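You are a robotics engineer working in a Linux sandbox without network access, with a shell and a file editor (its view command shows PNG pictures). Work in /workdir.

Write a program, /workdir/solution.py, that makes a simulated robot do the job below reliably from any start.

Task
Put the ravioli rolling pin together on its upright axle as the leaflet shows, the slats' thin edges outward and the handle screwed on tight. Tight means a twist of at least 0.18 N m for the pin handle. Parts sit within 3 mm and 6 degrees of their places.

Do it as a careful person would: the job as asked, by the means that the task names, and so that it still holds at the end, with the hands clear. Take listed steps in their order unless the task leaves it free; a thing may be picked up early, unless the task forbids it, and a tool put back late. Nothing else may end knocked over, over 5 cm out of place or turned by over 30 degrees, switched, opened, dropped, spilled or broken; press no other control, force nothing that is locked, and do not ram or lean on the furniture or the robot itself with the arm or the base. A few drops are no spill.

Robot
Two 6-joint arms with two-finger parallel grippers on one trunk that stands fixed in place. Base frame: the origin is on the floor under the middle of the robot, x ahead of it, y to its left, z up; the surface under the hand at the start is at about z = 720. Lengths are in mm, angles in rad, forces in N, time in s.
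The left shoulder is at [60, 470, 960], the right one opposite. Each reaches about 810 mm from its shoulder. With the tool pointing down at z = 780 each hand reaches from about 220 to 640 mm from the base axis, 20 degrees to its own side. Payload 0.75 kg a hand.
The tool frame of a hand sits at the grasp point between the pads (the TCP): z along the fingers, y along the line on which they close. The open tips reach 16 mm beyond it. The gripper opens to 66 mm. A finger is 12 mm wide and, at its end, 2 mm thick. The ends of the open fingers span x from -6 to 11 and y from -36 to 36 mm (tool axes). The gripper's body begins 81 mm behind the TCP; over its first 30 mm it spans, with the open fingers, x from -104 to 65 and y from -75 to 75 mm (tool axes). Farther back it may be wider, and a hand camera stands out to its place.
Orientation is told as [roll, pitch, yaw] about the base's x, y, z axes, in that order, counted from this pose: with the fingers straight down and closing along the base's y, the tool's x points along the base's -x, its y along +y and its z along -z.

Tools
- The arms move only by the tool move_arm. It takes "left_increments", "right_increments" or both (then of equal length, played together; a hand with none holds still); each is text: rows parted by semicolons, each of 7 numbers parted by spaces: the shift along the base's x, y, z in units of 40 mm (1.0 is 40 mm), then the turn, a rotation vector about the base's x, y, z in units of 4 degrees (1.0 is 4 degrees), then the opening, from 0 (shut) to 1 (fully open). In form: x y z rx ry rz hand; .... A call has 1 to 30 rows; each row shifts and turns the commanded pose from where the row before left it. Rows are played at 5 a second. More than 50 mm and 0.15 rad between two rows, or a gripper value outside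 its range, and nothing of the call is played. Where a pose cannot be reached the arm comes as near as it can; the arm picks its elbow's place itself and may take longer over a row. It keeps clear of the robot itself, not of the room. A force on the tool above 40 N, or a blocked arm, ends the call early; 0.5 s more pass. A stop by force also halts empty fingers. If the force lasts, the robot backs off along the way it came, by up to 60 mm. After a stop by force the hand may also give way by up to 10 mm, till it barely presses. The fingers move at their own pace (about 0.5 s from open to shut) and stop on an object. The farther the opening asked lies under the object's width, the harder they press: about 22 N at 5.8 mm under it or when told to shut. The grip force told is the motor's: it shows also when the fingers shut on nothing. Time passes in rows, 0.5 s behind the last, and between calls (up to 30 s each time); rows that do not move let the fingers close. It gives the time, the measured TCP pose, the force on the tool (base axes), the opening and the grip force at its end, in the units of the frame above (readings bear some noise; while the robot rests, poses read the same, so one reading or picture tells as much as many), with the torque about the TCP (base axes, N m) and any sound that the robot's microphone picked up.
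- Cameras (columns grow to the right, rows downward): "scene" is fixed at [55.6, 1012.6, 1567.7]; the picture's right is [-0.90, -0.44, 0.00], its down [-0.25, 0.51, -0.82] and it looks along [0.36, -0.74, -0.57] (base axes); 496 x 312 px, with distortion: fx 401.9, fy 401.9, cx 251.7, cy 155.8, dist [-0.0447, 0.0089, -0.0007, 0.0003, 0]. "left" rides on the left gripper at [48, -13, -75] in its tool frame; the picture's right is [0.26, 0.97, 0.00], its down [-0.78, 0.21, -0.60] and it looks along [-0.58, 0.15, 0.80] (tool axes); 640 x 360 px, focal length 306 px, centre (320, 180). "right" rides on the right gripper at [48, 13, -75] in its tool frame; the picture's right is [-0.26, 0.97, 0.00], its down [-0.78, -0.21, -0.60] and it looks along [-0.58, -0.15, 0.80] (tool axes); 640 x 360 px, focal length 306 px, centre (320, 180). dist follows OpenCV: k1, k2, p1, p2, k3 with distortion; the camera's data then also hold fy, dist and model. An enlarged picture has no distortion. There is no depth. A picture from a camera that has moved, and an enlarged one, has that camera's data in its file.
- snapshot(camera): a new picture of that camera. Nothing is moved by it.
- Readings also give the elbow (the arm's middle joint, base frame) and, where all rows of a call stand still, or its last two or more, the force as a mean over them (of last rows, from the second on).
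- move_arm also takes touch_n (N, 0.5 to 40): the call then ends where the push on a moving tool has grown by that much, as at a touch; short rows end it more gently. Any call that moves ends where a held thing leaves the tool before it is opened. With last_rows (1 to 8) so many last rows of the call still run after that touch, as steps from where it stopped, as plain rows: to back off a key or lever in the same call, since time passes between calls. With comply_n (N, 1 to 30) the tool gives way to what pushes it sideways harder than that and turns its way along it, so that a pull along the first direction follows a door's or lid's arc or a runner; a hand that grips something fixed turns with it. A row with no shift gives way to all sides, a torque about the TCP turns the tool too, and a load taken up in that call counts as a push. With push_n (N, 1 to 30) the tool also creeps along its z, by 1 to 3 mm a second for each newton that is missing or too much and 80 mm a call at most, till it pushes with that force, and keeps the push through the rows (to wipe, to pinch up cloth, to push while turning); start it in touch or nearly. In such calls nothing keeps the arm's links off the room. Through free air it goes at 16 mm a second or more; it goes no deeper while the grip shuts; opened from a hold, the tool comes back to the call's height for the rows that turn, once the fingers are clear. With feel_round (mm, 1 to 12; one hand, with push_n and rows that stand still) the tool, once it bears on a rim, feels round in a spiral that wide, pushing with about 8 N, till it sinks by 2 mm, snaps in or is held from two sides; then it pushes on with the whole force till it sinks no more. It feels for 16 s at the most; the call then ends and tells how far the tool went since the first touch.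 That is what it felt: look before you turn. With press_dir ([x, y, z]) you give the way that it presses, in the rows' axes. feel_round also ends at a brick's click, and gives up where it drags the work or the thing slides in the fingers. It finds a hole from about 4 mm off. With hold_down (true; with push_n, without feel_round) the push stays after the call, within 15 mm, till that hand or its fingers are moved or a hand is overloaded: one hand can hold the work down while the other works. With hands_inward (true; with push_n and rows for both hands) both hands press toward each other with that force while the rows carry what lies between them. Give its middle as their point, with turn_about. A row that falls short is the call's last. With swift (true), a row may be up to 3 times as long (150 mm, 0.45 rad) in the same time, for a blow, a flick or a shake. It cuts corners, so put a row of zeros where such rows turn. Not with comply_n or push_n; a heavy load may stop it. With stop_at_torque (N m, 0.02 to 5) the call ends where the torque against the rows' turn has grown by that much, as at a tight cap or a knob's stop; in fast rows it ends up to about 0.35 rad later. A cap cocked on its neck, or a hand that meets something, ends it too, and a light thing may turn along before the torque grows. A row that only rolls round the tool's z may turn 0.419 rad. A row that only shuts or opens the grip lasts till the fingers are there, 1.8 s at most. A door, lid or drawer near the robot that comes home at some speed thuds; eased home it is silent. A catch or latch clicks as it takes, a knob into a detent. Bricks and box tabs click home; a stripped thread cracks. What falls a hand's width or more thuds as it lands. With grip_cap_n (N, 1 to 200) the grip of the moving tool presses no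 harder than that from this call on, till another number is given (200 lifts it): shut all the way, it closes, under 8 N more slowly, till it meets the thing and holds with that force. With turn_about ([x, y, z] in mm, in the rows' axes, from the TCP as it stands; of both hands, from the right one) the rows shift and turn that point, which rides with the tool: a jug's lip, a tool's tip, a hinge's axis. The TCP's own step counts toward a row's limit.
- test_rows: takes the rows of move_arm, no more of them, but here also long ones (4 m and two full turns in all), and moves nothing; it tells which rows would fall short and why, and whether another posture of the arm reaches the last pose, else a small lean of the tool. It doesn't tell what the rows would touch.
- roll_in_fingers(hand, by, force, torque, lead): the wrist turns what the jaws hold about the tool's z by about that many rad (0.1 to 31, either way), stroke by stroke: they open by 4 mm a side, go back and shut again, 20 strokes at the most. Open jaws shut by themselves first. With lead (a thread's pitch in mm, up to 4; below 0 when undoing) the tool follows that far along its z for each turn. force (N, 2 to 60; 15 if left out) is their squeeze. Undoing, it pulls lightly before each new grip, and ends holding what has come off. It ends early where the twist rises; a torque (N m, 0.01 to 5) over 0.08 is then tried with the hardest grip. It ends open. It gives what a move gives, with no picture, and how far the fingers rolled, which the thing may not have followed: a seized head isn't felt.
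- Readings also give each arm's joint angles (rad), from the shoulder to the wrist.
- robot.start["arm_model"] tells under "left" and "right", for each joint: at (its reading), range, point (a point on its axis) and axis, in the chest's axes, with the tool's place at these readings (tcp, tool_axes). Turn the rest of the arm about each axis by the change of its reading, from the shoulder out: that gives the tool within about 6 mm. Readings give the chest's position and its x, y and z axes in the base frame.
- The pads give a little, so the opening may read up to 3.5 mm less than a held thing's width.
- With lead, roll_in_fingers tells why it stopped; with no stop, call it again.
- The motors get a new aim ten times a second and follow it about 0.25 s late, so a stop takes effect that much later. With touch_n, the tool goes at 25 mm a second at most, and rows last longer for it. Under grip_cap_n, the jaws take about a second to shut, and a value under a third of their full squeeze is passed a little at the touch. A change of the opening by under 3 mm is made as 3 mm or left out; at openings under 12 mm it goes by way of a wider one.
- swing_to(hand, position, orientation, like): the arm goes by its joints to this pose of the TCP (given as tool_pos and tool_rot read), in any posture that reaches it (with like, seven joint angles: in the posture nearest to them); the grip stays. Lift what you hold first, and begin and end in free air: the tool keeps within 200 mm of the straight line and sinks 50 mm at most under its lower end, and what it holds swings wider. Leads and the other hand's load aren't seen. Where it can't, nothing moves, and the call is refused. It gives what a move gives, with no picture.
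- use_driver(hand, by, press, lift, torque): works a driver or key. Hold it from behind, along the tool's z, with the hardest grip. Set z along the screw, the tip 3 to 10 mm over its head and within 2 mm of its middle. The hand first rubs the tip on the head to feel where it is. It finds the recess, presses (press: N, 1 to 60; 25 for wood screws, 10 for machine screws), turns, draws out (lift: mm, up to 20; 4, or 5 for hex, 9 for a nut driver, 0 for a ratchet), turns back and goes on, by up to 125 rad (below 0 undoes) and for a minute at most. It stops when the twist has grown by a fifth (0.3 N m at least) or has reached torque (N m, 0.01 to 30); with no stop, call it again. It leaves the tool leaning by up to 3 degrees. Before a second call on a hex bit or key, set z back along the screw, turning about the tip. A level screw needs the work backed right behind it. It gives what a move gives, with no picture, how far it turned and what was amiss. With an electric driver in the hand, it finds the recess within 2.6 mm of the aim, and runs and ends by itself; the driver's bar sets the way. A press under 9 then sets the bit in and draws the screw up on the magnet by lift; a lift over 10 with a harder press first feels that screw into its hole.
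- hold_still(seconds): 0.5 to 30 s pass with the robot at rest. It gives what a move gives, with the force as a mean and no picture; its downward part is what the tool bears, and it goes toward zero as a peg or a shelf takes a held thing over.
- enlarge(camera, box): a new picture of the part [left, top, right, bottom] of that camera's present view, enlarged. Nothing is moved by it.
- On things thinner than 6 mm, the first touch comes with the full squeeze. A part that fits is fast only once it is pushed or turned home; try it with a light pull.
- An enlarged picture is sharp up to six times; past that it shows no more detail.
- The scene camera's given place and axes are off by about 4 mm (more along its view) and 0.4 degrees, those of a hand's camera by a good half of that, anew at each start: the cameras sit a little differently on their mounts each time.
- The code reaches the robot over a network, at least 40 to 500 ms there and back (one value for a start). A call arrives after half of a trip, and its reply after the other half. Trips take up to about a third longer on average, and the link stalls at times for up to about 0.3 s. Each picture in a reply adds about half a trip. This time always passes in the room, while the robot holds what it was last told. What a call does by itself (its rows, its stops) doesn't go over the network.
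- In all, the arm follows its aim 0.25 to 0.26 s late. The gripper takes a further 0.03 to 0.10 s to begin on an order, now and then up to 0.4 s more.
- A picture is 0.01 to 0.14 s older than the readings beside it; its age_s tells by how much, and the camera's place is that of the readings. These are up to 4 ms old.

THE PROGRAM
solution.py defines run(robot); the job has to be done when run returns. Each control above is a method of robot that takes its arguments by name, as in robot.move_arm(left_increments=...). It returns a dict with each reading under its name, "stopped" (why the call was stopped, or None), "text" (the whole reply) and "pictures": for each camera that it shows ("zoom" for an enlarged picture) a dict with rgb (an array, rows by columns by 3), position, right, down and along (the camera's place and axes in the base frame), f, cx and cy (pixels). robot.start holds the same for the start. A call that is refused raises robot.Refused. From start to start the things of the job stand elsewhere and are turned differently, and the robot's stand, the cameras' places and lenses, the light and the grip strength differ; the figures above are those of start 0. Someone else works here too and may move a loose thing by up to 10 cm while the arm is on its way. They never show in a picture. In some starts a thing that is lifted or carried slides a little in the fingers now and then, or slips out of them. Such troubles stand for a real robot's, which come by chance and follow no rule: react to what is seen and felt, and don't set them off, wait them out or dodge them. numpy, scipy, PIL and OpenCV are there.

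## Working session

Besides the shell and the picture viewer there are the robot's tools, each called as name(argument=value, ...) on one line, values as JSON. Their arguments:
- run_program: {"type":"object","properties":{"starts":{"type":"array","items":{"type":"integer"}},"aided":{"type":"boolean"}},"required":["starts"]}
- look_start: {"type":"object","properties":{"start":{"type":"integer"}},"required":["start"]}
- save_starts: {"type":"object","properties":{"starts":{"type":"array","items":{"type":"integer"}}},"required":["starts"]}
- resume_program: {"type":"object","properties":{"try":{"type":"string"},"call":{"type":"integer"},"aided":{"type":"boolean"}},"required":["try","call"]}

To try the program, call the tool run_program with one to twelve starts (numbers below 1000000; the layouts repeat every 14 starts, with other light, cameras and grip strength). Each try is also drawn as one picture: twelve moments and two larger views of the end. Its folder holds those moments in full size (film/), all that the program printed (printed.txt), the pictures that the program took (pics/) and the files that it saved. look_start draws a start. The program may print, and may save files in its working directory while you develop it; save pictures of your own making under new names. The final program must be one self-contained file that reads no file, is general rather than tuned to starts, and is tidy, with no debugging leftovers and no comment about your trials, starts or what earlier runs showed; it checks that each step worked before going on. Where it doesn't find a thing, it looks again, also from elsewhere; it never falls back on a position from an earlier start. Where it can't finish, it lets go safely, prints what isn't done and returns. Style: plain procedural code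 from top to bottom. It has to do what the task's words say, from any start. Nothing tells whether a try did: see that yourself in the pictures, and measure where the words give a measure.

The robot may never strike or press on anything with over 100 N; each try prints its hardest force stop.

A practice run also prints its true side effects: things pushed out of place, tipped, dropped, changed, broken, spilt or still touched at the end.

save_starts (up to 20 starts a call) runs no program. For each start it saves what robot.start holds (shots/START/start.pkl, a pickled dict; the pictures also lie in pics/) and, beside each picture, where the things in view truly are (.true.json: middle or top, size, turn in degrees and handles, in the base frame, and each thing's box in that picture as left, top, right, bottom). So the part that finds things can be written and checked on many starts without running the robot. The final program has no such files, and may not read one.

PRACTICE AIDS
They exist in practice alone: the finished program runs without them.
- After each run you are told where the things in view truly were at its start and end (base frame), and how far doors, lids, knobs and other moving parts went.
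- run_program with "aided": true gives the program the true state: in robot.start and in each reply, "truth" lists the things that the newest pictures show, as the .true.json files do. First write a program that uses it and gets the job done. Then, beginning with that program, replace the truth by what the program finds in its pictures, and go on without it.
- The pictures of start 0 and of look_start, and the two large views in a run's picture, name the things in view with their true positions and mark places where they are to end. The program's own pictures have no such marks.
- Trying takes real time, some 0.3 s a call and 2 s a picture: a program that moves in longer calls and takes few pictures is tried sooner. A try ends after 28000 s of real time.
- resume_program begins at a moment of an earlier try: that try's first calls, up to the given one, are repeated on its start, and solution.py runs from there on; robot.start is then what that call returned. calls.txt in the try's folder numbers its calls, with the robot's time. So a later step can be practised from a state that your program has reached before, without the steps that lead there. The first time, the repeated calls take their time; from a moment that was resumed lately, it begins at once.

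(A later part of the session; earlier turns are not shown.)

```bash
cd /workdir && cat dev/p6_move.py dev/p7_look.py
```

```text
# ---------------------------------------------------------------- moving the arms

LOAD_BALLS = {
    "disc": np.c_[circle(24, 12), np.zeros(12), np.full(12, 6)],
    "collar": np.c_[circle(24, 12), np.zeros(12), np.full(12, 6)],
    "sleeve": np.array([(0, 0, z, 16) for z in (-8, 8)], float),
    "handle": np.array([(0, 0, z, 16) for z in (-28, -10, 10, 28)], float),
    "slat": np.array([(0, 0, z, 9) for z in range(-70, 71, 14)], float),
}
WIDTHS = {"disc": 58, "collar": 58, "sleeve": 28, "handle": 26, "slat": 14}
JOINT_SCATTER = np.array([1.3, 1.8, 3.5, 4, 3.5, 4]) * 1e-3


class Trouble(Exception):
    """A step did not go as it should."""


def other_hand(hand):
    return HANDS[1 - HANDS.index(hand)]


def load_of(hand):
    return next((thing for thing in THINGS if thing["hand"] == hand), None)


def clearance(hand, joints, gap=None, ignore=(), loaded=False):
    """How far a hand, its arm and, if loaded, what it holds keep from everything, at true joint angles."""
    balls, load, other = hand_balls(ARMS[hand]["gap"] if gap is None else gap), load_of(hand), other_hand(hand)
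    if loaded and load:
        riding = LOAD_BALLS[load["kind"]]
        balls = np.vstack([balls, np.c_[carry(load["frame"], riding[:, :3]), riding[:, 3]]])
    centres, radii = arm_balls(hand, joints, balls)
    distance = room_distance(centres)
    if not things_of("axle"):
        distance = np.minimum(distance, centres[..., 2] - TABLE - AXLE_TOP)
    for thing in THINGS:
        if thing is not load and not any(thing is spared for spared in ignore):
            inside = carry(inverse(thing_pose(thing)), centres)
            distance = np.minimum.reduce([distance] + [block_distance(inside, block) - 2 for block in BLOCKS[thing["kind"]]])
    theirs, sizes = arm_balls(other, true_joints(other), hand_balls(ARMS[other]["gap"]))
    squares = (centres ** 2).sum(axis=-1)[..., None] + (theirs ** 2).sum(axis=-1) - 2 * centres @ theirs.T
    distance = np.minimum(distance, (np.sqrt(np.maximum(squares, 0)) - sizes).min(axis=-1) - 15)
    slack = np.where(radii > 10, 4, 0)
    return (distance - radii - slack).min(axis=-1)


def leads(hand, joints):
    """How far the command must lie from these joint angles to move each joint down (row 0) or up (row 1).

    Gravity makes the soft joints sag, and friction holds them until the command is some way ahead.
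    """
    heights = forward(hand, np.vstack([joints, joints + 1e-4 * np.eye(6)]))[0][:, 2] @ [0, 0, -110, 1]
    levers = (heights[1:] - heights[0]) / 1e-4
    sag = levers * np.array([0, 4.6, 2.6, 10, 7, 0]) * 1e-5
    play = np.array([5.5, 1, 6, 4, 3, 4]) * 1e-3 + abs(levers) * np.array([0, 2.2, 0, 0, 0, 0]) * 1e-5
    return np.array([sag - play, sag + play]) + ARMS[hand]["learnt"]


def commands_along(hand, path):
    """Commands that take the joints along a path of true angles."""
    arm, commands = ARMS[hand], []
    place, went = arm["joints"], np.zeros(6)
    lead = np.zeros(6) if arm["command"] is None else arm["command"] - place
    for joints in np.asarray(path) - joint_errors(hand):
        moving = abs(joints - place) > 4e-4
        went = np.where(moving, np.sign(joints - place), went)
        lead = np.where(moving, np.where(went > 0, *leads(hand, joints)[::-1]), lead)
        place = np.where(moving, joints, place)
        commands.append(place + lead)
    return np.array(commands)


def finish_move(reply, hand, command):
    """Take in a move's reply, and see that it ran to its end and that the hand still has its load."""
    arm, load = ARMS[hand], load_of(hand)
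    take_in(reply)
    arm["command"] = None if reply["stopped"] else command
    if load and arm["gap"] < 0.45 * WIDTHS[load["kind"]]:
        forget(load)
        raise Trouble("the %s slipped out of the fingers" % load["kind"])
    if reply["stopped"]:
        raise Trouble("the %s arm was stopped: %s" % (hand, reply["stopped"]))


def swing(robot, hand, joints):
    """Go to true joint angles by the joints; in two halves where the robot finds no way."""
    command = commands_along(hand, [joints])[0]
    tool = forward(hand, command)[0]
    try:
        reply = robot.swing_to(hand=hand, position=tool[:3, 3].tolist(), like=np.insert(command, 2, 0).tolist(),
                               orientation=Rotation.from_matrix(tool[:3, :3] @ TOOL_DOWN).as_euler("xyz").tolist())
    except robot.Refused as refusal:
        if abs(joints - true_joints(hand)).max() < 0.1:
            raise Trouble("the %s arm can't go on: %s" % (hand, refusal))
        swing(robot, hand, (joints + true_joints(hand)) / 2)
        return swing(robot, hand, joints)
    finish_move(reply, hand, command)


def plan_path(hand, goal, widening):
    """Joint angles to pass on a free way to the goal, or None. Away from its ends the way gets wider, by so many mm a rad."""
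    start, weights = true_joints(hand), [1, 1, 1, 0.5, 0.5, 0.3]
    ends = np.array([start, goal])
    margins = clearance(hand, ends, loaded=True) - 3

    def spare(path):
        wanted = (margins + widening * abs((path[:, None] - ends) * weights).max(axis=2)).min(axis=1)
        return clearance(hand, path, loaded=True) - np.minimum(wanted, 20)

    def free(first, last):
        path = np.linspace(first, last, int(abs((last - first) * weights).max() / 0.025) + 3)
        return all(spare(part).min() > 0 for part in (path[1::6], path))

    if free(start, goal):
        return [goal]
    spread = DICE.uniform(0.05, 0.6, (600, 1))
    vias = start + (goal - start) * DICE.uniform(-0.2, 1.2, (600, 1)).clip(0, 1)
    vias += spread * (DICE.normal(size=(600, 6)) * [0.4, 0.4, 0.5, 0.6, 0.6, 0.6] - [0, 0.8, 0, 0, 0, 0])
    vias = vias[(joint_room(hand, vias) > 0.05) & (abs(vias[:, 4]) < 1.7) & (spare(vias) > 10)]
    reached, reaching = [], []
    for via in vias[np.argsort(np.linalg.norm(vias - start, axis=1) + np.linalg.norm(vias - goal, axis=1))][:200]:
        reached, reaching = reached + [via] * free(start, via), reaching + [via] * free(via, goal)
        pairs = [(via, last) for last in reaching[:-6:-1] if reached and reached[-1] is via]
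        pairs += [(first, via) for first in reached[:-6:-1] if reaching and reaching[-1] is via]
        for first, last in pairs:
            if free(first, last):
                return [first] + [last] * (last is not first) + [goal]
    return None


def travel(robot, hand, goal):
    """Go to true joint angles on a way that keeps clear of everything."""
    path = plan_path(hand, goal, 60) or plan_path(hand, goal, 0)
    if path is None:
        raise Trouble("no free way for the %s arm" % hand)
    for joints in path:
        start = true_joints(hand)
        for share in np.linspace(0, 1, int(abs(joints - start).max() / 0.9) + 2)[1:]:
            swing(robot, hand, start + share * (joints - start))


def follow(hand, joints, tools):
    """The joint angles along tool poses, going on from these, as far as the arm can follow."""
    path = []
    for tool in tools:
        ahead = nearest_posture(hand, tool, joints)
        if ahead is None or joint_room(hand, ahead) < 0.03 or abs(ahead - joints).max() > 0.5:
            break
        joints = ahead
        path.append(joints)
    return np.array(path).reshape(-1, 6)


def straight(start, goal, step):
    """Tool poses on a straight line, at most a step apart."""
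    way = offset(start, goal)
    count = int(max(np.linalg.norm(way[:3]), 250 * np.linalg.norm(way[3:])) / step) + 1
    return [nudge(start, share * way) for share in np.r_[0.3 / count, np.linspace(0, 1, count + 1)[1:]]]


def steps_between(hand, commands):
    """The tool's shifts and turns (base axes) from each command to the next."""
    tools = forward(hand, commands)[0]
    turns = Rotation.from_matrix(tools[1:, :3, :3] @ tools[:-1, :3, :3].transpose(0, 2, 1)).as_rotvec()
    return np.diff(tools[:, :3, 3], axis=0), turns


def play(robot, hand, commands, openings=None):
    """Send joint commands as rows, split where they are too long; the fingers' opening stays unless it is given for each."""
    arm = ARMS[hand]
    way = np.vstack([arm["command"], commands])
    shifts, turns = steps_between(hand, way)
    counts = np.maximum(np.linalg.norm(shifts, axis=1) / 40, np.linalg.norm(turns, axis=1) / 0.14).astype(int) + 1
    commands = np.vstack([np.linspace(last, ahead, count + 1)[1:] for last, ahead, count in zip(way, way[1:], counts)])
    openings = np.repeat(np.broadcast_to(arm["opening"] if openings is None else openings, len(counts)), counts)
    for first in range(0, len(commands), 30):
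        batch = slice(first, first + 30)
        shifts, turns = steps_between(hand, np.vstack([arm["command"], commands[batch]]))
        rows = np.c_[shifts / 40, np.degrees(turns) / 4, openings[batch] / OPEN]
        try:
            reply = robot.move_arm(**{hand + "_increments": "; ".join(" ".join("%.5f" % value for value in row) for row in rows)})
        except robot.Refused as refusal:
            raise Trouble("the %s arm can't go on: %s" % (hand, refusal))
        arm["opening"] = openings[batch][-1]
        finish_move(reply, hand, commands[batch][-1])


def take_command(robot, hand):
    """After a stop the commanded pose is not known: set it anew."""
    if ARMS[hand]["command"] is None:
        swing(robot, hand, true_joints(hand))


def trace(robot, hand, tools):
    """Lead the tool through true poses."""
    take_command(robot, hand)
    path = follow(hand, true_joints(hand), tools)
    if len(path) < len(tools):
        raise Trouble("the %s arm can't reach" % hand)
    commands = commands_along(hand, path)
    play(robot, hand, np.vstack([commands, commands[-1]]))


def glide(robot, hand, goal, step=10):
    trace(robot, hand, straight(tool_pose(hand), goal, step))


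def misses(hand, goal, point, upward):
    """How far a point of the tool is from its goal, and how each joint moves it.

    Height counts by the share upward, and a turn over a lever of 30 mm.
    """
    tool, weights = tool_pose(hand), np.array([1, 1, upward, 30, 30, 30])
    place = carry(tool, point)
    miss = np.r_[carry(goal, point) - place, Rotation.from_matrix(goal[:3, :3] @ tool[:3, :3].T).as_rotvec()]
    return miss * weights, adjoint(shifted(tool, -place)) @ joint_slopes(hand, true_joints(hand)) * weights[:, None]


def distance_to(hand, goal, point, upward):
    return np.linalg.norm(misses(hand, goal, point, upward)[0])


def inch(robot, hand, goal, point, upward, rows=2):
    """A small move by as few joints as pays, for each joint that moves stops a little off.

    Gives each joint's way and how far it fell short.
    """
    take_command(robot, hand)
    arm, options = ARMS[hand], []
    miss, slopes = misses(hand, goal, point, upward)
    for used in list(itertools.product((0, 1), repeat=6))[1:]:
        part = slopes * used
        step = np.linalg.solve(part.T @ part + 15 ** 2 * np.eye(6), part.T @ miss)
        options.append((((miss - part @ step) ** 2).sum() + 0.6 * ((part * JOINT_SCATTER) ** 2).sum(), step))
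    step = min(options, key=lambda option: option[0])[1]
    target = arm["joints"] + step
    down, up = leads(hand, target)
    creeping = np.arange(6) < 2
    resting = np.where(creeping, target + (down + up) / 2, arm["command"])
    pushing = np.where(step == 0, resting, target + np.where(step > 0, up, down))
    ramp = pushing - np.linspace(1, 0, rows + 1)[1:, None] * step
    play(robot, hand, np.vstack([ramp, pushing, np.where(creeping, resting, pushing)]))
    return np.sign(step), target - arm["joints"]


def settle(robot, hand, goal, within, point, upward=1.0):
    """Bring a point of the tool to its goal in free air; what each move misses teaches the joints' leads."""
    arm = ARMS[hand]
    if distance_to(hand, goal, point, 1) > 8:
        glide(robot, hand, goal)
    for _ in range(10):
        if distance_to(hand, goal, point, upward) < within:
            break
        way, short = inch(robot, hand, goal, point, upward)
        shares = np.where([way < 0, way > 0], 0.6, 0.2) * abs(way)
        arm["learnt"] = np.clip(0.93 * arm["learnt"] + shares * short, -0.009, 0.009)


def set_fingers(robot, hand, opening):
    take_command(robot, hand)
    play(robot, hand, np.tile(ARMS[hand]["command"], (2, 1)), opening)


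def relax(robot, hand):
    """Stop pressing: command the place where the arm is."""
    take_command(robot, hand)
    joints = ARMS[hand]["joints"]
    play(robot, hand, np.tile(joints + leads(hand, joints).mean(axis=0), (2, 1)))

# ---------------------------------------------------------------- finding the parts

PARKED = np.array([0.0, -0.5, 1.5, 0.0, 1.4, 0.0])
SURVEY = [("left", (480, 200), -0.5), ("right", (480, -120), 0.5), ("left", (420, 420), 0.2), ("right", (400, -260), -0.2),
          ("left", (380, 120), -1.2), ("right", (400, 0), 1.2), ("left", (620, 330), 0.0), ("right", (620, -150), 0.3),
          ("left", (300, 330), 2.5), ("right", (300, -150), -2.5), ("left", (640, 120), -0.6), ("left", (560, 540), 0.5),
          ("right", (580, -400), -0.3), ("left", (300, 560), 1.5), ("right", (300, -480), -1.5), ("right", (660, 40), 0.9)]


def park(robot, hand):
    if abs(true_joints(hand) - PARKED).max() > 0.1:
        travel(robot, hand, PARKED)


def sight_is_free(eye, point, spare=25):
    ray = point + np.linspace(spare, np.linalg.norm(eye - point), 25)[:, None] * unit(eye - point)
    return all(block_distance(carry(inverse(thing_pose(thing)), ray), block).min() > 3
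               for thing in THINGS for block in BLOCKS[thing["kind"]])


def go_to_see(robot, hand, point, distance, heading, tilt, spare=25):
    """Bring a hand's camera to look at a point, as nearly as can be toward a heading, tilted from straight down."""
    options, mount = [], inverse(camera_in_tool(hand))
    wanted = tool_axes(heading, tilt, False)[:, 2]
    for spread in np.linspace(0, 0.7, 250):
        along = unit(wanted + spread * DICE.normal(size=3))
        axes = tool_axes(np.arctan2(along[1], along[0]), np.arccos(-along[2]), False) @ turn(2, DICE.uniform(-np.pi, np.pi))
        eye = point - distance * (1 + 0.4 * abs(spread * DICE.normal())) * along
        for joints in postures(hand, pose(eye, axes) @ mount):
            if joint_room(hand, joints) > 0.1 and 0.2 < abs(joints[4]) < 1.7:
                cost = 5 * np.linalg.norm(along - wanted) + 2 * np.linalg.norm(eye - point) / distance
                options.append((cost + 0.25 * np.linalg.norm(joints - true_joints(hand)), joints, eye))
    good = (joints for _, joints, eye in sorted(options, key=lambda option: option[0])
            if clearance(hand, joints, loaded=True) > 30 and sight_is_free(eye, point, spare))
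    for joints in itertools.islice(good, 5):
        if plan_path(hand, joints, 0):
            return travel(robot, hand, joints)
    raise Trouble("the %s camera can't get a view" % hand)


def look(robot, hand):
    """Check all things in a hand camera's view, give up those that are gone, and find those not known."""
    view = take_picture(robot, hand)
    observe_all(hand, view)
    for thing in [thing for thing in THINGS if thing["missed"] > 1 and thing["state"] == "loose"]:
        forget(thing)
    discover(hand, view)
    return view


def look_closely(robot, hand, point, radius, things):
    """Fit some things to an enlarged picture of a ball round a point; tells of each whether it was found."""
    view = take_picture(robot, hand, point, radius)
    return [observe(hand, view, thing) for thing in things]


def find_facing(view, slat):
    """Tell from a close view of a slat's top which way its thin edge faces. False where no slat is there."""
    (guess, spread, _), blockers = expected("left", slat), blockers_for("left", slat)
    fits = []
    for quarter in range(4):
        spin = pose(axes=turn(2, quarter * np.pi / 2))
        fit = fit_shape(view, SHAPES["slat"], guess @ spin, adjoint(inverse(spin)) @ spread @ adjoint(inverse(spin)).T, blockers)
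        fits.append((fit["share"] if fit else 0, quarter))
    fits.sort(reverse=True)
    say("facing", np.round(np.array(fits) * 100))
    if fits[0][0] > 0.55 and fits[0][0] > 1.15 * fits[1][0]:
        jostle([slat], slat["frame"], doubts(0, 0), fits[0][1] * np.pi / 2)
        slat["facing"] = observe("left", view, slat)
    return slat["facing"]


def read_holder(robot):
    """Find out which of the holder's sockets hold a slat, and how each faces."""
    for heading in (-1.2, -0.3, -2.0):
        unknown = [slat for slat in things_of("slat", "stored") if not slat["facing"]]
        if not unknown:
            break
        holder = things_of("holder")[0]
        go_to_see(robot, "left", carry(holder["frame"], [0, 0, 160]), 160, heading, 0.3, 60)
        look(robot, "left")
        for slat in unknown:
            find_facing(take_picture(robot, "left", carry(slat["frame"], [0, 0, 73]), 15), slat)
    for slat in [slat for slat in things_of("slat", "stored") if not slat["facing"]]:
        forget(slat)


def missing_kinds():
    return [kind for kind, count in WANTED.items() if len(things_of(kind)) < count]


def look_over(robot, hand, place, heading, distance):
    """Look down at a place on the table, if the hand's camera can get there."""
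    if ARMS[hand]["opening"] < OPEN and not load_of(hand):
        set_fingers(robot, hand, OPEN)
    if not load_of(other_hand(hand)) and np.hypot(*(tool_pose(other_hand(hand))[:2, 3] - place)) < 350:
        park(robot, other_hand(hand))
    try:
        go_to_see(robot, hand, np.r_[place, TABLE + 30], distance, heading, 0.45, 150)
    except Trouble:
        return
    look(robot, hand)


def survey(robot, least=0):
    """Look over the table until everything is found: where things were lost, then from at least so many other places."""
    near = [(HANDS[int(place[1] < 0)], place, heading) for heading in (0.0, 1.0, -1.0) for place in LOST]
    for number, (hand, place, heading) in enumerate(near + SURVEY):
        if number >= least and not missing_kinds():
            break
        look_over(robot, hand, place, heading, 400 if number < 6 or not things_of("axle") else 300)
    LOST.clear()
```

```bash
cd /workdir && sed -n 1,380p dev/p8_work.py
```

```text
# ---------------------------------------------------------------- planning grips

PAD = np.array([2.0, 0.0, 11.5])
OPENINGS = {"disc": OPEN, "collar": OPEN, "sleeve": 52, "handle": 52, "slat": 34}
RELEASES = dict(OPENINGS, slat=22)
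HALF_LENGTHS = {"disc": 4, "collar": 4, "sleeve": 20, "handle": 40, "slat": 76}
HOVER = 50 * UP
SLAT_LEANS = (55, 62, 70, 78)


def tool_for(point, azimuth, lean, camera_above):
    """The tool pose that has the pads at a point."""
    return pose(point, tool_axes(azimuth, lean, camera_above)) @ pose(-PAD)


def over_table(tool, kind):
    """A tool pose at a part, raised till the open fingers' ends clear the table."""
    corners = [(x, side * OPENINGS[kind] / 2, 16) for x in (-1.8, 9) for side in (1, -1)]
    return shifted(tool, UP * max(0, TABLE + 1.2 - carry(tool, corners)[:, 2].min()))


def grips(thing):
    """Tool poses at which the jaws could take a thing from the table or the holder."""
    frame, kind = thing["frame"], thing["kind"]
    across, along = np.arctan2(frame[1, 1], frame[0, 1]), np.arctan2(frame[1, 2], frame[0, 2])
    if thing["state"] == "stored":
        holds, leans = [(carry(frame, [0, 0, 62]), across)], SLAT_LEANS
    elif abs(frame[2, 2]) > 0.7:
        point = frame[:3, 3] + {"sleeve": 5, "handle": 8}.get(kind, 0) * UP
        holds = [(point, azimuth) for azimuth in np.radians(np.arange(0, 360, 7.5))]
        leans = {"sleeve": (45, 38, 30, 20), "handle": (50, 60, 70)}.get(kind, (40, 47, 35, 30, 25, 15))
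    elif kind == "slat":
        holds, leans = [(carry(frame, [0, 0, -60]), along), (carry(frame, [0, 0, 60]), along + np.pi)], (10, 20, 30)
    else:
        holds = [(carry(frame, [0, 0, 8 * (kind == "handle")]), along + side) for side in (0, np.pi)]
        leans = (1, 10, 20, 30, 40)
    for (point, azimuth), lean, camera_above in itertools.product(holds, np.radians(leans), (True, False)):
        yield over_table(tool_for(point, azimuth, lean, camera_above), kind)


def comfort(hand, path):
    """From 0 to 1: how well joint angles keep off their limits and off a straight wrist."""
    wrist = abs(path[:, 4])
    return np.clip(min(joint_room(hand, path).min() / 0.3, (wrist.min() - 0.12) / 0.3, (1.85 - wrist.max()) / 0.2), 0, 1)


def easiest_path(hand, tools):
    """The easiest joint angles along tool poses, with their comfort."""
    best = (0, None)
    for joints in postures(hand, tools[0]):
        if joint_room(hand, joints) > 0.05:
            path = follow(hand, joints, tools)
            if len(path) == len(tools) and comfort(hand, path) > best[0]:
                best = (comfort(hand, path), path)
    return best


def way_down(hand, tool, height, count):
    return easiest_path(hand, [shifted(tool, lift * UP) for lift in np.linspace(height, 0, count)])


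def lift_for(thing):
    """How far a thing must rise to be free of the holder, the axle or the table."""
    if thing["state"] == "stored":
        return 90
    place = carry(inverse(axle_pose()), thing_pose(thing)[:3, 3])
    return max(50, (np.hypot(*place[:2]) < 40) * (AXLE_TOP + 20 + HALF_LENGTHS[thing["kind"]] - place[2]))


def rate_approach(hand, thing, tool, gone=()):
    """How good the way from above to a tool pose at a thing is (0 for none), and the joint angles above."""
    lift = 50 if thing["hand"] else lift_for(thing)
    ease, path = way_down(hand, tool, lift, int(lift / 12))
    if ease == 0:
        return 0, None
    room = clearance(hand, path, OPENINGS[thing["kind"]], [thing, *gone])
    if room.min() < 0.3 or room[0] < 8:
        return 0, None
    return ease * (1 + 0.5 * (clearance(hand, path, OPENINGS[thing["kind"]] + 12, [thing, *gone]).min() > 0.3)), path[0]


def free_notches():
    """The turns about the axle of the notches that hold no slat yet."""
    taken = [slat["seat"][:3, 0] for slat in things_of("slat", "placed")]
    return [yaw for yaw in np.arange(4) * np.pi / 2 if all(turn(2, yaw)[:, 0] @ side < 0.5 for side in taken)]


def flips(kind):
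    """The turns end for end after which a part looks the same."""
    return [np.eye(3)] + [turn(0, np.pi)] * (kind != "handle")


def seats(kind, height):
    """All poses in the axle's axes at which a part is in its place."""
    yaws = free_notches() if kind == "slat" else np.radians(np.arange(0, 360, 90 if kind == "disc" else 7.5))
    place = [NOTCH_RADIUS * (kind == "slat"), 0, height]
    return [pose(axes=turn(2, yaw)) @ pose(place, flip) for yaw in yaws for flip in flips(kind)]


def rate_seat(hand, thing, seat, held, known):
    """How good the way down the axle is for a part held like that: rating, joint angles above, and drop left."""
    tool = axle_pose() @ seat @ inverse(held)
    key = tuple(np.round(np.r_[tool[:3, :3].ravel() * 25, tool[2, 3] / 30]))
    if key not in known:
        known[key] = (0, None, 0)
        lift = AXLE_TOP + 20 + HALF_LENGTHS[thing["kind"]] - seat[2, 3]
        ease, path = way_down(hand, tool, lift, 12) if tool[2, 2] < 0.4 else (0, None)
        if ease > 0:
            room = np.minimum.accumulate(clearance(hand, path, RELEASES[thing["kind"]], [thing]))
            drop = lift * min(1, (room < 1).sum() / 11)
            if drop < max(lift - 70, 1):
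                known[key] = (ease + 0.6 * (tool[2, 0] > 0) + 0.5 * (1 - drop / 150) + 0.01 * min(room[-1], 15), path[0], drop)
    return known[key]


def best_seat(hand, thing, height, held, known):
    options = [(*rate_seat(hand, thing, seat, held, known), seat) for seat in seats(thing["kind"], height)]
    return max(options, key=lambda option: option[0])


def plan_pick(hand, thing, height=None):
    """The best grip on a thing, for its place at a height of the axle if given: rating, grip, joint angles above."""
    best, known = (0, None, None), {}
    for tool in grips(thing):
        rating, joints = rate_approach(hand, thing, tool)
        if rating > 0 and height is None:
            rating *= 1 + 0.3 * (tool[2, 0] > 0) - 0.2 * tool[2, 2]
        elif rating > 0:
            rating *= best_seat(hand, thing, height, inverse(tool) @ thing["frame"], known)[0]
        if rating > best[0]:
            best = (rating, inverse(thing["frame"]) @ tool, joints)
    return best


# ---------------------------------------------------------------- picking up and putting down


def shut(robot, hand, width, what):
    set_fingers(robot, hand, 0)
    set_fingers(robot, hand, 0)
    say("gap", what, ARMS[hand]["gap"], robot.last[hand + "_grasp_force"])
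    if not -5.5 < ARMS[hand]["gap"] - width < 2.5:
        set_fingers(robot, hand, min(width + 24, OPEN))
        raise Trouble("the fingers did not get hold of the %s" % what)


def grasp(robot, hand, thing):
    """Shut the fingers on a thing, which centres it between them."""
    shut(robot, hand, WIDTHS[thing["kind"]], thing["kind"])
    held = inverse(tool_pose(hand)) @ thing_pose(thing)
    held[1, 3] -= carry(held, [0, 0, (inverse(held) @ np.r_[PAD, 1])[2]])[1]
    put(thing, tool_pose(hand) @ held, doubts(1.0, 0.04), hand)
    thing["state"] = "held"


def see_load(robot, thing, eye, point=None, radius=None):
    """Find how a thing lies in the fingers, also after a slide."""
    point = thing_pose(thing)[:3, 3] if point is None else point
    view = take_picture(robot, eye, point, radius or max(HALF_LENGTHS[thing["kind"]] + 8, 34))
    pivot = inverse(thing["frame"]) @ pose(PAD)
    for shift, angle in ((0.2, 0.006), (2, 0.06), (6, 0.2)):
        loosen(thing, adjoint(pivot) @ doubts(shift, angle) @ adjoint(pivot).T)
        if observe(eye, view, thing):
            return view
    raise Trouble("the %s is not to be seen in the fingers" % thing["kind"])


def give_up_place(thing):
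    """A thing is not where it was: forget it, and for a slat in the holder all of the holder."""
    for gone in holder_and_slats() if thing["state"] == "stored" else [thing]:
        forget(gone)
    raise Trouble("the %s is not where it was" % thing["kind"])


def approach(robot, hand, thing, grip, above):
    """Bring the open fingers down round a thing, looking at it on the way."""
    lift = lift_for(thing)
    travel(robot, hand, above)
    set_fingers(robot, hand, OPEN)
    if lift > 50:
        glide(robot, hand, shifted(thing["frame"] @ grip, HOVER))
    look(robot, hand)
    if thing["missed"]:
        glide(robot, hand, shifted(thing["frame"] @ grip, lift * UP))
        give_up_place(thing)
    if OPENINGS[thing["kind"]] < OPEN:
        set_fingers(robot, hand, OPENINGS[thing["kind"]])
    for height in (16, 2):
        settle(robot, hand, shifted(thing["frame"] @ grip, height * UP), 2, PAD)
        if look_closely(robot, hand, carry(thing["frame"] @ grip, PAD), 36, [thing]) == [False]:
            glide(robot, hand, shifted(tool_pose(hand), lift * UP))
            give_up_place(thing)
    settle(robot, hand, thing["frame"] @ grip, 1.0, PAD)


def pick(robot, hand, thing, grip, above):
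    lift, stored = lift_for(thing), thing["state"] == "stored"
    approach(robot, hand, thing, grip, above)
    try:
        grasp(robot, hand, thing)
    finally:
        glide(robot, hand, shifted(tool_pose(hand), lift * UP), 6)
    if stored:
        holder = things_of("holder")[0]
        jostle(holder_and_slats(), holder["frame"], table_doubt(holder["frame"], 2, 0.03))


def back_off(robot, hand, distance=55):
    """Draw the fingers back and up, by the freest straight way."""
    tool, options = tool_pose(hand), []
    level = unit(tool[:3, 2] * [1, 1, 0])
    for direction in (-tool[:3, 2], unit(UP - level), UP, -level, unit(0.4 * UP - level)):
        tools = straight(tool, shifted(tool, distance * direction), 8)
        path = follow(hand, true_joints(hand), tools)
        if len(path) == len(tools):
            options.append((np.minimum(clearance(hand, path), 20).sum(), tools))
    if options:
        trace(robot, hand, max(options, key=lambda option: option[0])[1])


def put_down(robot, hand, thing):
    """Set a held thing on a free spot of the table that both arms reach."""
    see_load(robot, thing, hand)
    _, height, axes, _ = min((rest for rest in RESTS if rest[0] == thing["kind"]),
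                             key=lambda rest: abs(abs(rest[2][2, 2]) - abs(thing_pose(thing)[2, 2])))
    options = []
    for x, y in DICE.uniform([300, -120], [470, 200], (60, 2)):
        room = min(np.hypot(*(thing_pose(other)[:2, 3] - [x, y])) - 45 * (other["state"] != "loose") for other in THINGS if other is not thing)
        options.append((min(room, 110) - 0.2 * np.hypot(x - 380, y - 60), x, y))
    for _, x, y in sorted(options, reverse=True):
        frames = [pose([x, y, TABLE + height], turn(2, yaw) @ axes @ flip)
                  for yaw in np.radians(np.arange(0, 360, 15)) for flip in flips(thing["kind"])]
        tools = [over_table(shifted(frame @ inverse(thing["frame"]), UP), thing["kind"]) for frame in frames]
        rating, above, frame = max(((*rate_approach(hand, thing, tool), frame) for tool, frame in zip(tools, frames)),
                                   key=lambda option: option[0])
        if rating > 0.8:
            break
    else:
        raise Trouble("no free spot for the %s" % thing["kind"])
    travel(robot, hand, above)
    look(robot, hand)
    see_load(robot, thing, hand)
    glide(robot, hand, shifted(frame @ inverse(thing["frame"]), 6 * UP))
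    glide(robot, hand, shifted(frame @ inverse(thing["frame"]), -4 * UP), 4)
    say("touch", thing_pose(thing)[2, 3] - frame[2, 3])
    frame[:2, 3] = thing_pose(thing)[:2, 3]
    relax(robot, hand)
    put(thing, frame, table_doubt(frame, 2, 0.05))
    thing["state"] = "loose"
    set_fingers(robot, hand, OPENINGS[thing["kind"]])
    glide(robot, hand, shifted(tool_pose(hand), HOVER))
    look(robot, hand)


# ---------------------------------------------------------------- getting at the parts

HOLDER_MOVED = np.zeros(3)
HOLDER_SHIFT, HOLDER_TURN, EASY = 38, 0.38, 0.6
DRAG_DEPTH = 68 * UP


def holder_motion(step):
    """The motion, in the base's axes, that shifts the holder by step[:2] and turns it by step[2]."""
    middle = things_of("holder")[0]["frame"][:3, 3]
    return pose(middle + [*step[:2], 0], turn(2, step[2])) @ pose(-middle)


def ease_of_taking(thing, gone):
    """How good the best grip on a thing is, up to EASY, without the things that will be gone by then."""
    best = 0
    for hand in HANDS[:1 if thing["kind"] == "slat" else 2]:
        for tool in grips(thing):
            best = max(best, rate_approach(hand, thing, tool, gone)[0])
            if best > EASY:
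                return EASY
    return best


def ease_after(step, things, gone):
    """How well the hardest of some things could be taken after a step of the holder; 0 where it would hit something."""
    group, motion = holder_and_slats(), holder_motion(step)
    frames = [member["frame"] for member in group]
    rim = ring(fourfold([(50, y) for y in range(-50, 50, 10)]), 5)
    rim = np.vstack([carry(holder_motion(share * step) @ frames[0], rim) for share in (0.5, 1)])
    for thing in things_of(None, "loose") + things_of("axle"):
        if step.any() and block_distance(carry(inverse(thing["frame"]), rim), BLOCKS[thing["kind"]][0]).min() < 8:
            return 0
    for member in group:
        member["frame"] = motion @ member["frame"]
    ease = min(ease_of_taking(thing, gone) for thing in things)
    for member, frame in zip(group, frames):
        member["frame"] = frame
    return ease


def plan_drag(step):
    """The best grip on a slat by which to drag the holder a step: rating, slat, grip and joint angles above.

    The jaws close across the slat's two edges, or less firmly on the flanks of its thick edge.
    """
    best = (0, None, None, None)
    for slat, quarter, lean, camera_above in itertools.product(things_of("slat", "stored"), range(4), SLAT_LEANS, (True, False)):
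        point, firmness = (carry(slat["frame"], [0, 0, 62]), 1) if quarter % 2 else (carry(slat["frame"], [-5, 0, 62]), 0.5)
        tool = tool_for(point, yaw_of(slat["frame"]) + quarter * np.pi / 2, np.radians(lean), camera_above)
        rating, above = rate_approach("left", slat, tool)
        low, end = shifted(tool, -DRAG_DEPTH), holder_motion(step) @ shifted(tool, -DRAG_DEPTH)
        down = straight(shifted(tool, lift_for(slat) * UP), low, 20)
        tools = down + straight(low, end, 15) + straight(end, shifted(end, DRAG_DEPTH + HOVER), 20)
        path = follow("left", above, tools) if rating else []
        if (len(path) == len(tools) and firmness * comfort("left", path) > best[0]
                and clearance("left", path[:len(down)], OPENINGS["slat"], [slat]).min() > 1
                and clearance("left", path, OPENINGS["slat"], holder_and_slats()).min() > 3):
            best = (firmness * comfort("left", path), slat, inverse(slat["frame"]) @ tool, above)
    return best


def drag_holder(robot, step, slat, grip, above):
    """Take a slat just over its socket and draw the holder along by it."""
    approach(robot, "left", slat, grip, above)
    glide(robot, "left", shifted(tool_pose("left"), -DRAG_DEPTH), 6)
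    shut(robot, "left", 13, "slat")
    holder, before = things_of("holder")[0], tool_pose("left")
    glide(robot, "left", holder_motion(step) @ before, 4)
    relax(robot, "left")
    motion, first = tool_pose("left") @ inverse(before), holder["frame"]
    jostle(holder_and_slats(), first, table_doubt(first, 4, 0.08), yaw_of(motion))
    for member in holder_and_slats():
        member["frame"] = shifted(member["frame"], (motion @ first - first)[:3, 3] * [1, 1, 0])
    for member in things_of("slat", "stored"):
        loosen(member, doubts([0.6, 0.6, 0.2], [0.012, 0.012, 0.04]))
    set_fingers(robot, "left", OPENINGS["slat"])
    glide(robot, "left", shifted(tool_pose("left"), DRAG_DEPTH + HOVER), 6)
    set_fingers(robot, "left", OPEN)
    look(robot, "left")
    HOLDER_MOVED[:] += [*(holder["frame"] - first)[:2, 3], yaw_of(holder["frame"] @ inverse(first))]
    say("dragged", step * [1, 1, 57], HOLDER_MOVED * [1, 1, 57], holder["missed"], against_truth())


def make_room(robot, things, gone):
    """Where the hardest of some things is awkward to take, shift the holder a little, if that helps."""
    now = ease_after(np.zeros(3), things, gone) if things_of("slat", "stored") else EASY
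    if now == EASY:
        return
    read_holder(robot)
    toward = unit((ARMS["left"]["shoulder"] - things_of("holder")[0]["frame"][:3, 3])[:2])
    shifts = [np.zeros(2)] + [HOLDER_SHIFT * turn(2, angle)[:2, :2] @ toward for angle in (0, 0.7, -0.7, 1.4, -1.4)]
    steps = [np.r_[shift, angle] - HOLDER_MOVED for angle in (0, HOLDER_TURN, -HOLDER_TURN) for shift in shifts]
    for ease, step in sorted(((ease_after(step, things, gone), step) for step in steps), key=lambda option: -option[0]):
        say("room", float(now), float(ease), step * [1, 1, 57])
        if ease < now + 0.1:
            return
        rating, *drag = plan_drag(step)
        if rating > 0.2:
            return drag_holder(robot, step, *drag)


def best_pick(hands, things, height=None):
    """The best of all grips of these hands on these things: rating, hand, thing, grip, joint angles above."""
    plans = [(plan_pick(hand, thing, height), hand, thing) for thing in things for hand in hands]
    (rating, grip, above), hand, thing = max(plans, key=lambda plan: plan[0][0])
    return rating, hand, thing, grip, above


def fetch(robot, kind, height):
    """Get a part of this kind into the left hand, held so that it can go to its place. Awkward ones are first moved nearer."""
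    if load_of("left"):
        return load_of("left")
    for attempt in range(5):
        if LOST or not things_of(kind, "loose", "stored"):
            survey(robot)
        park(robot, "right")
        if kind == "slat":
            read_holder(robot)
        loose = things_of(kind, "loose", "stored")
        if not loose:
            raise Trouble("no %s is to be found" % kind)
        if kind == "slat":
            make_room(robot, things_of(None, "loose", "stored"), things_of("slat", "stored"))
```

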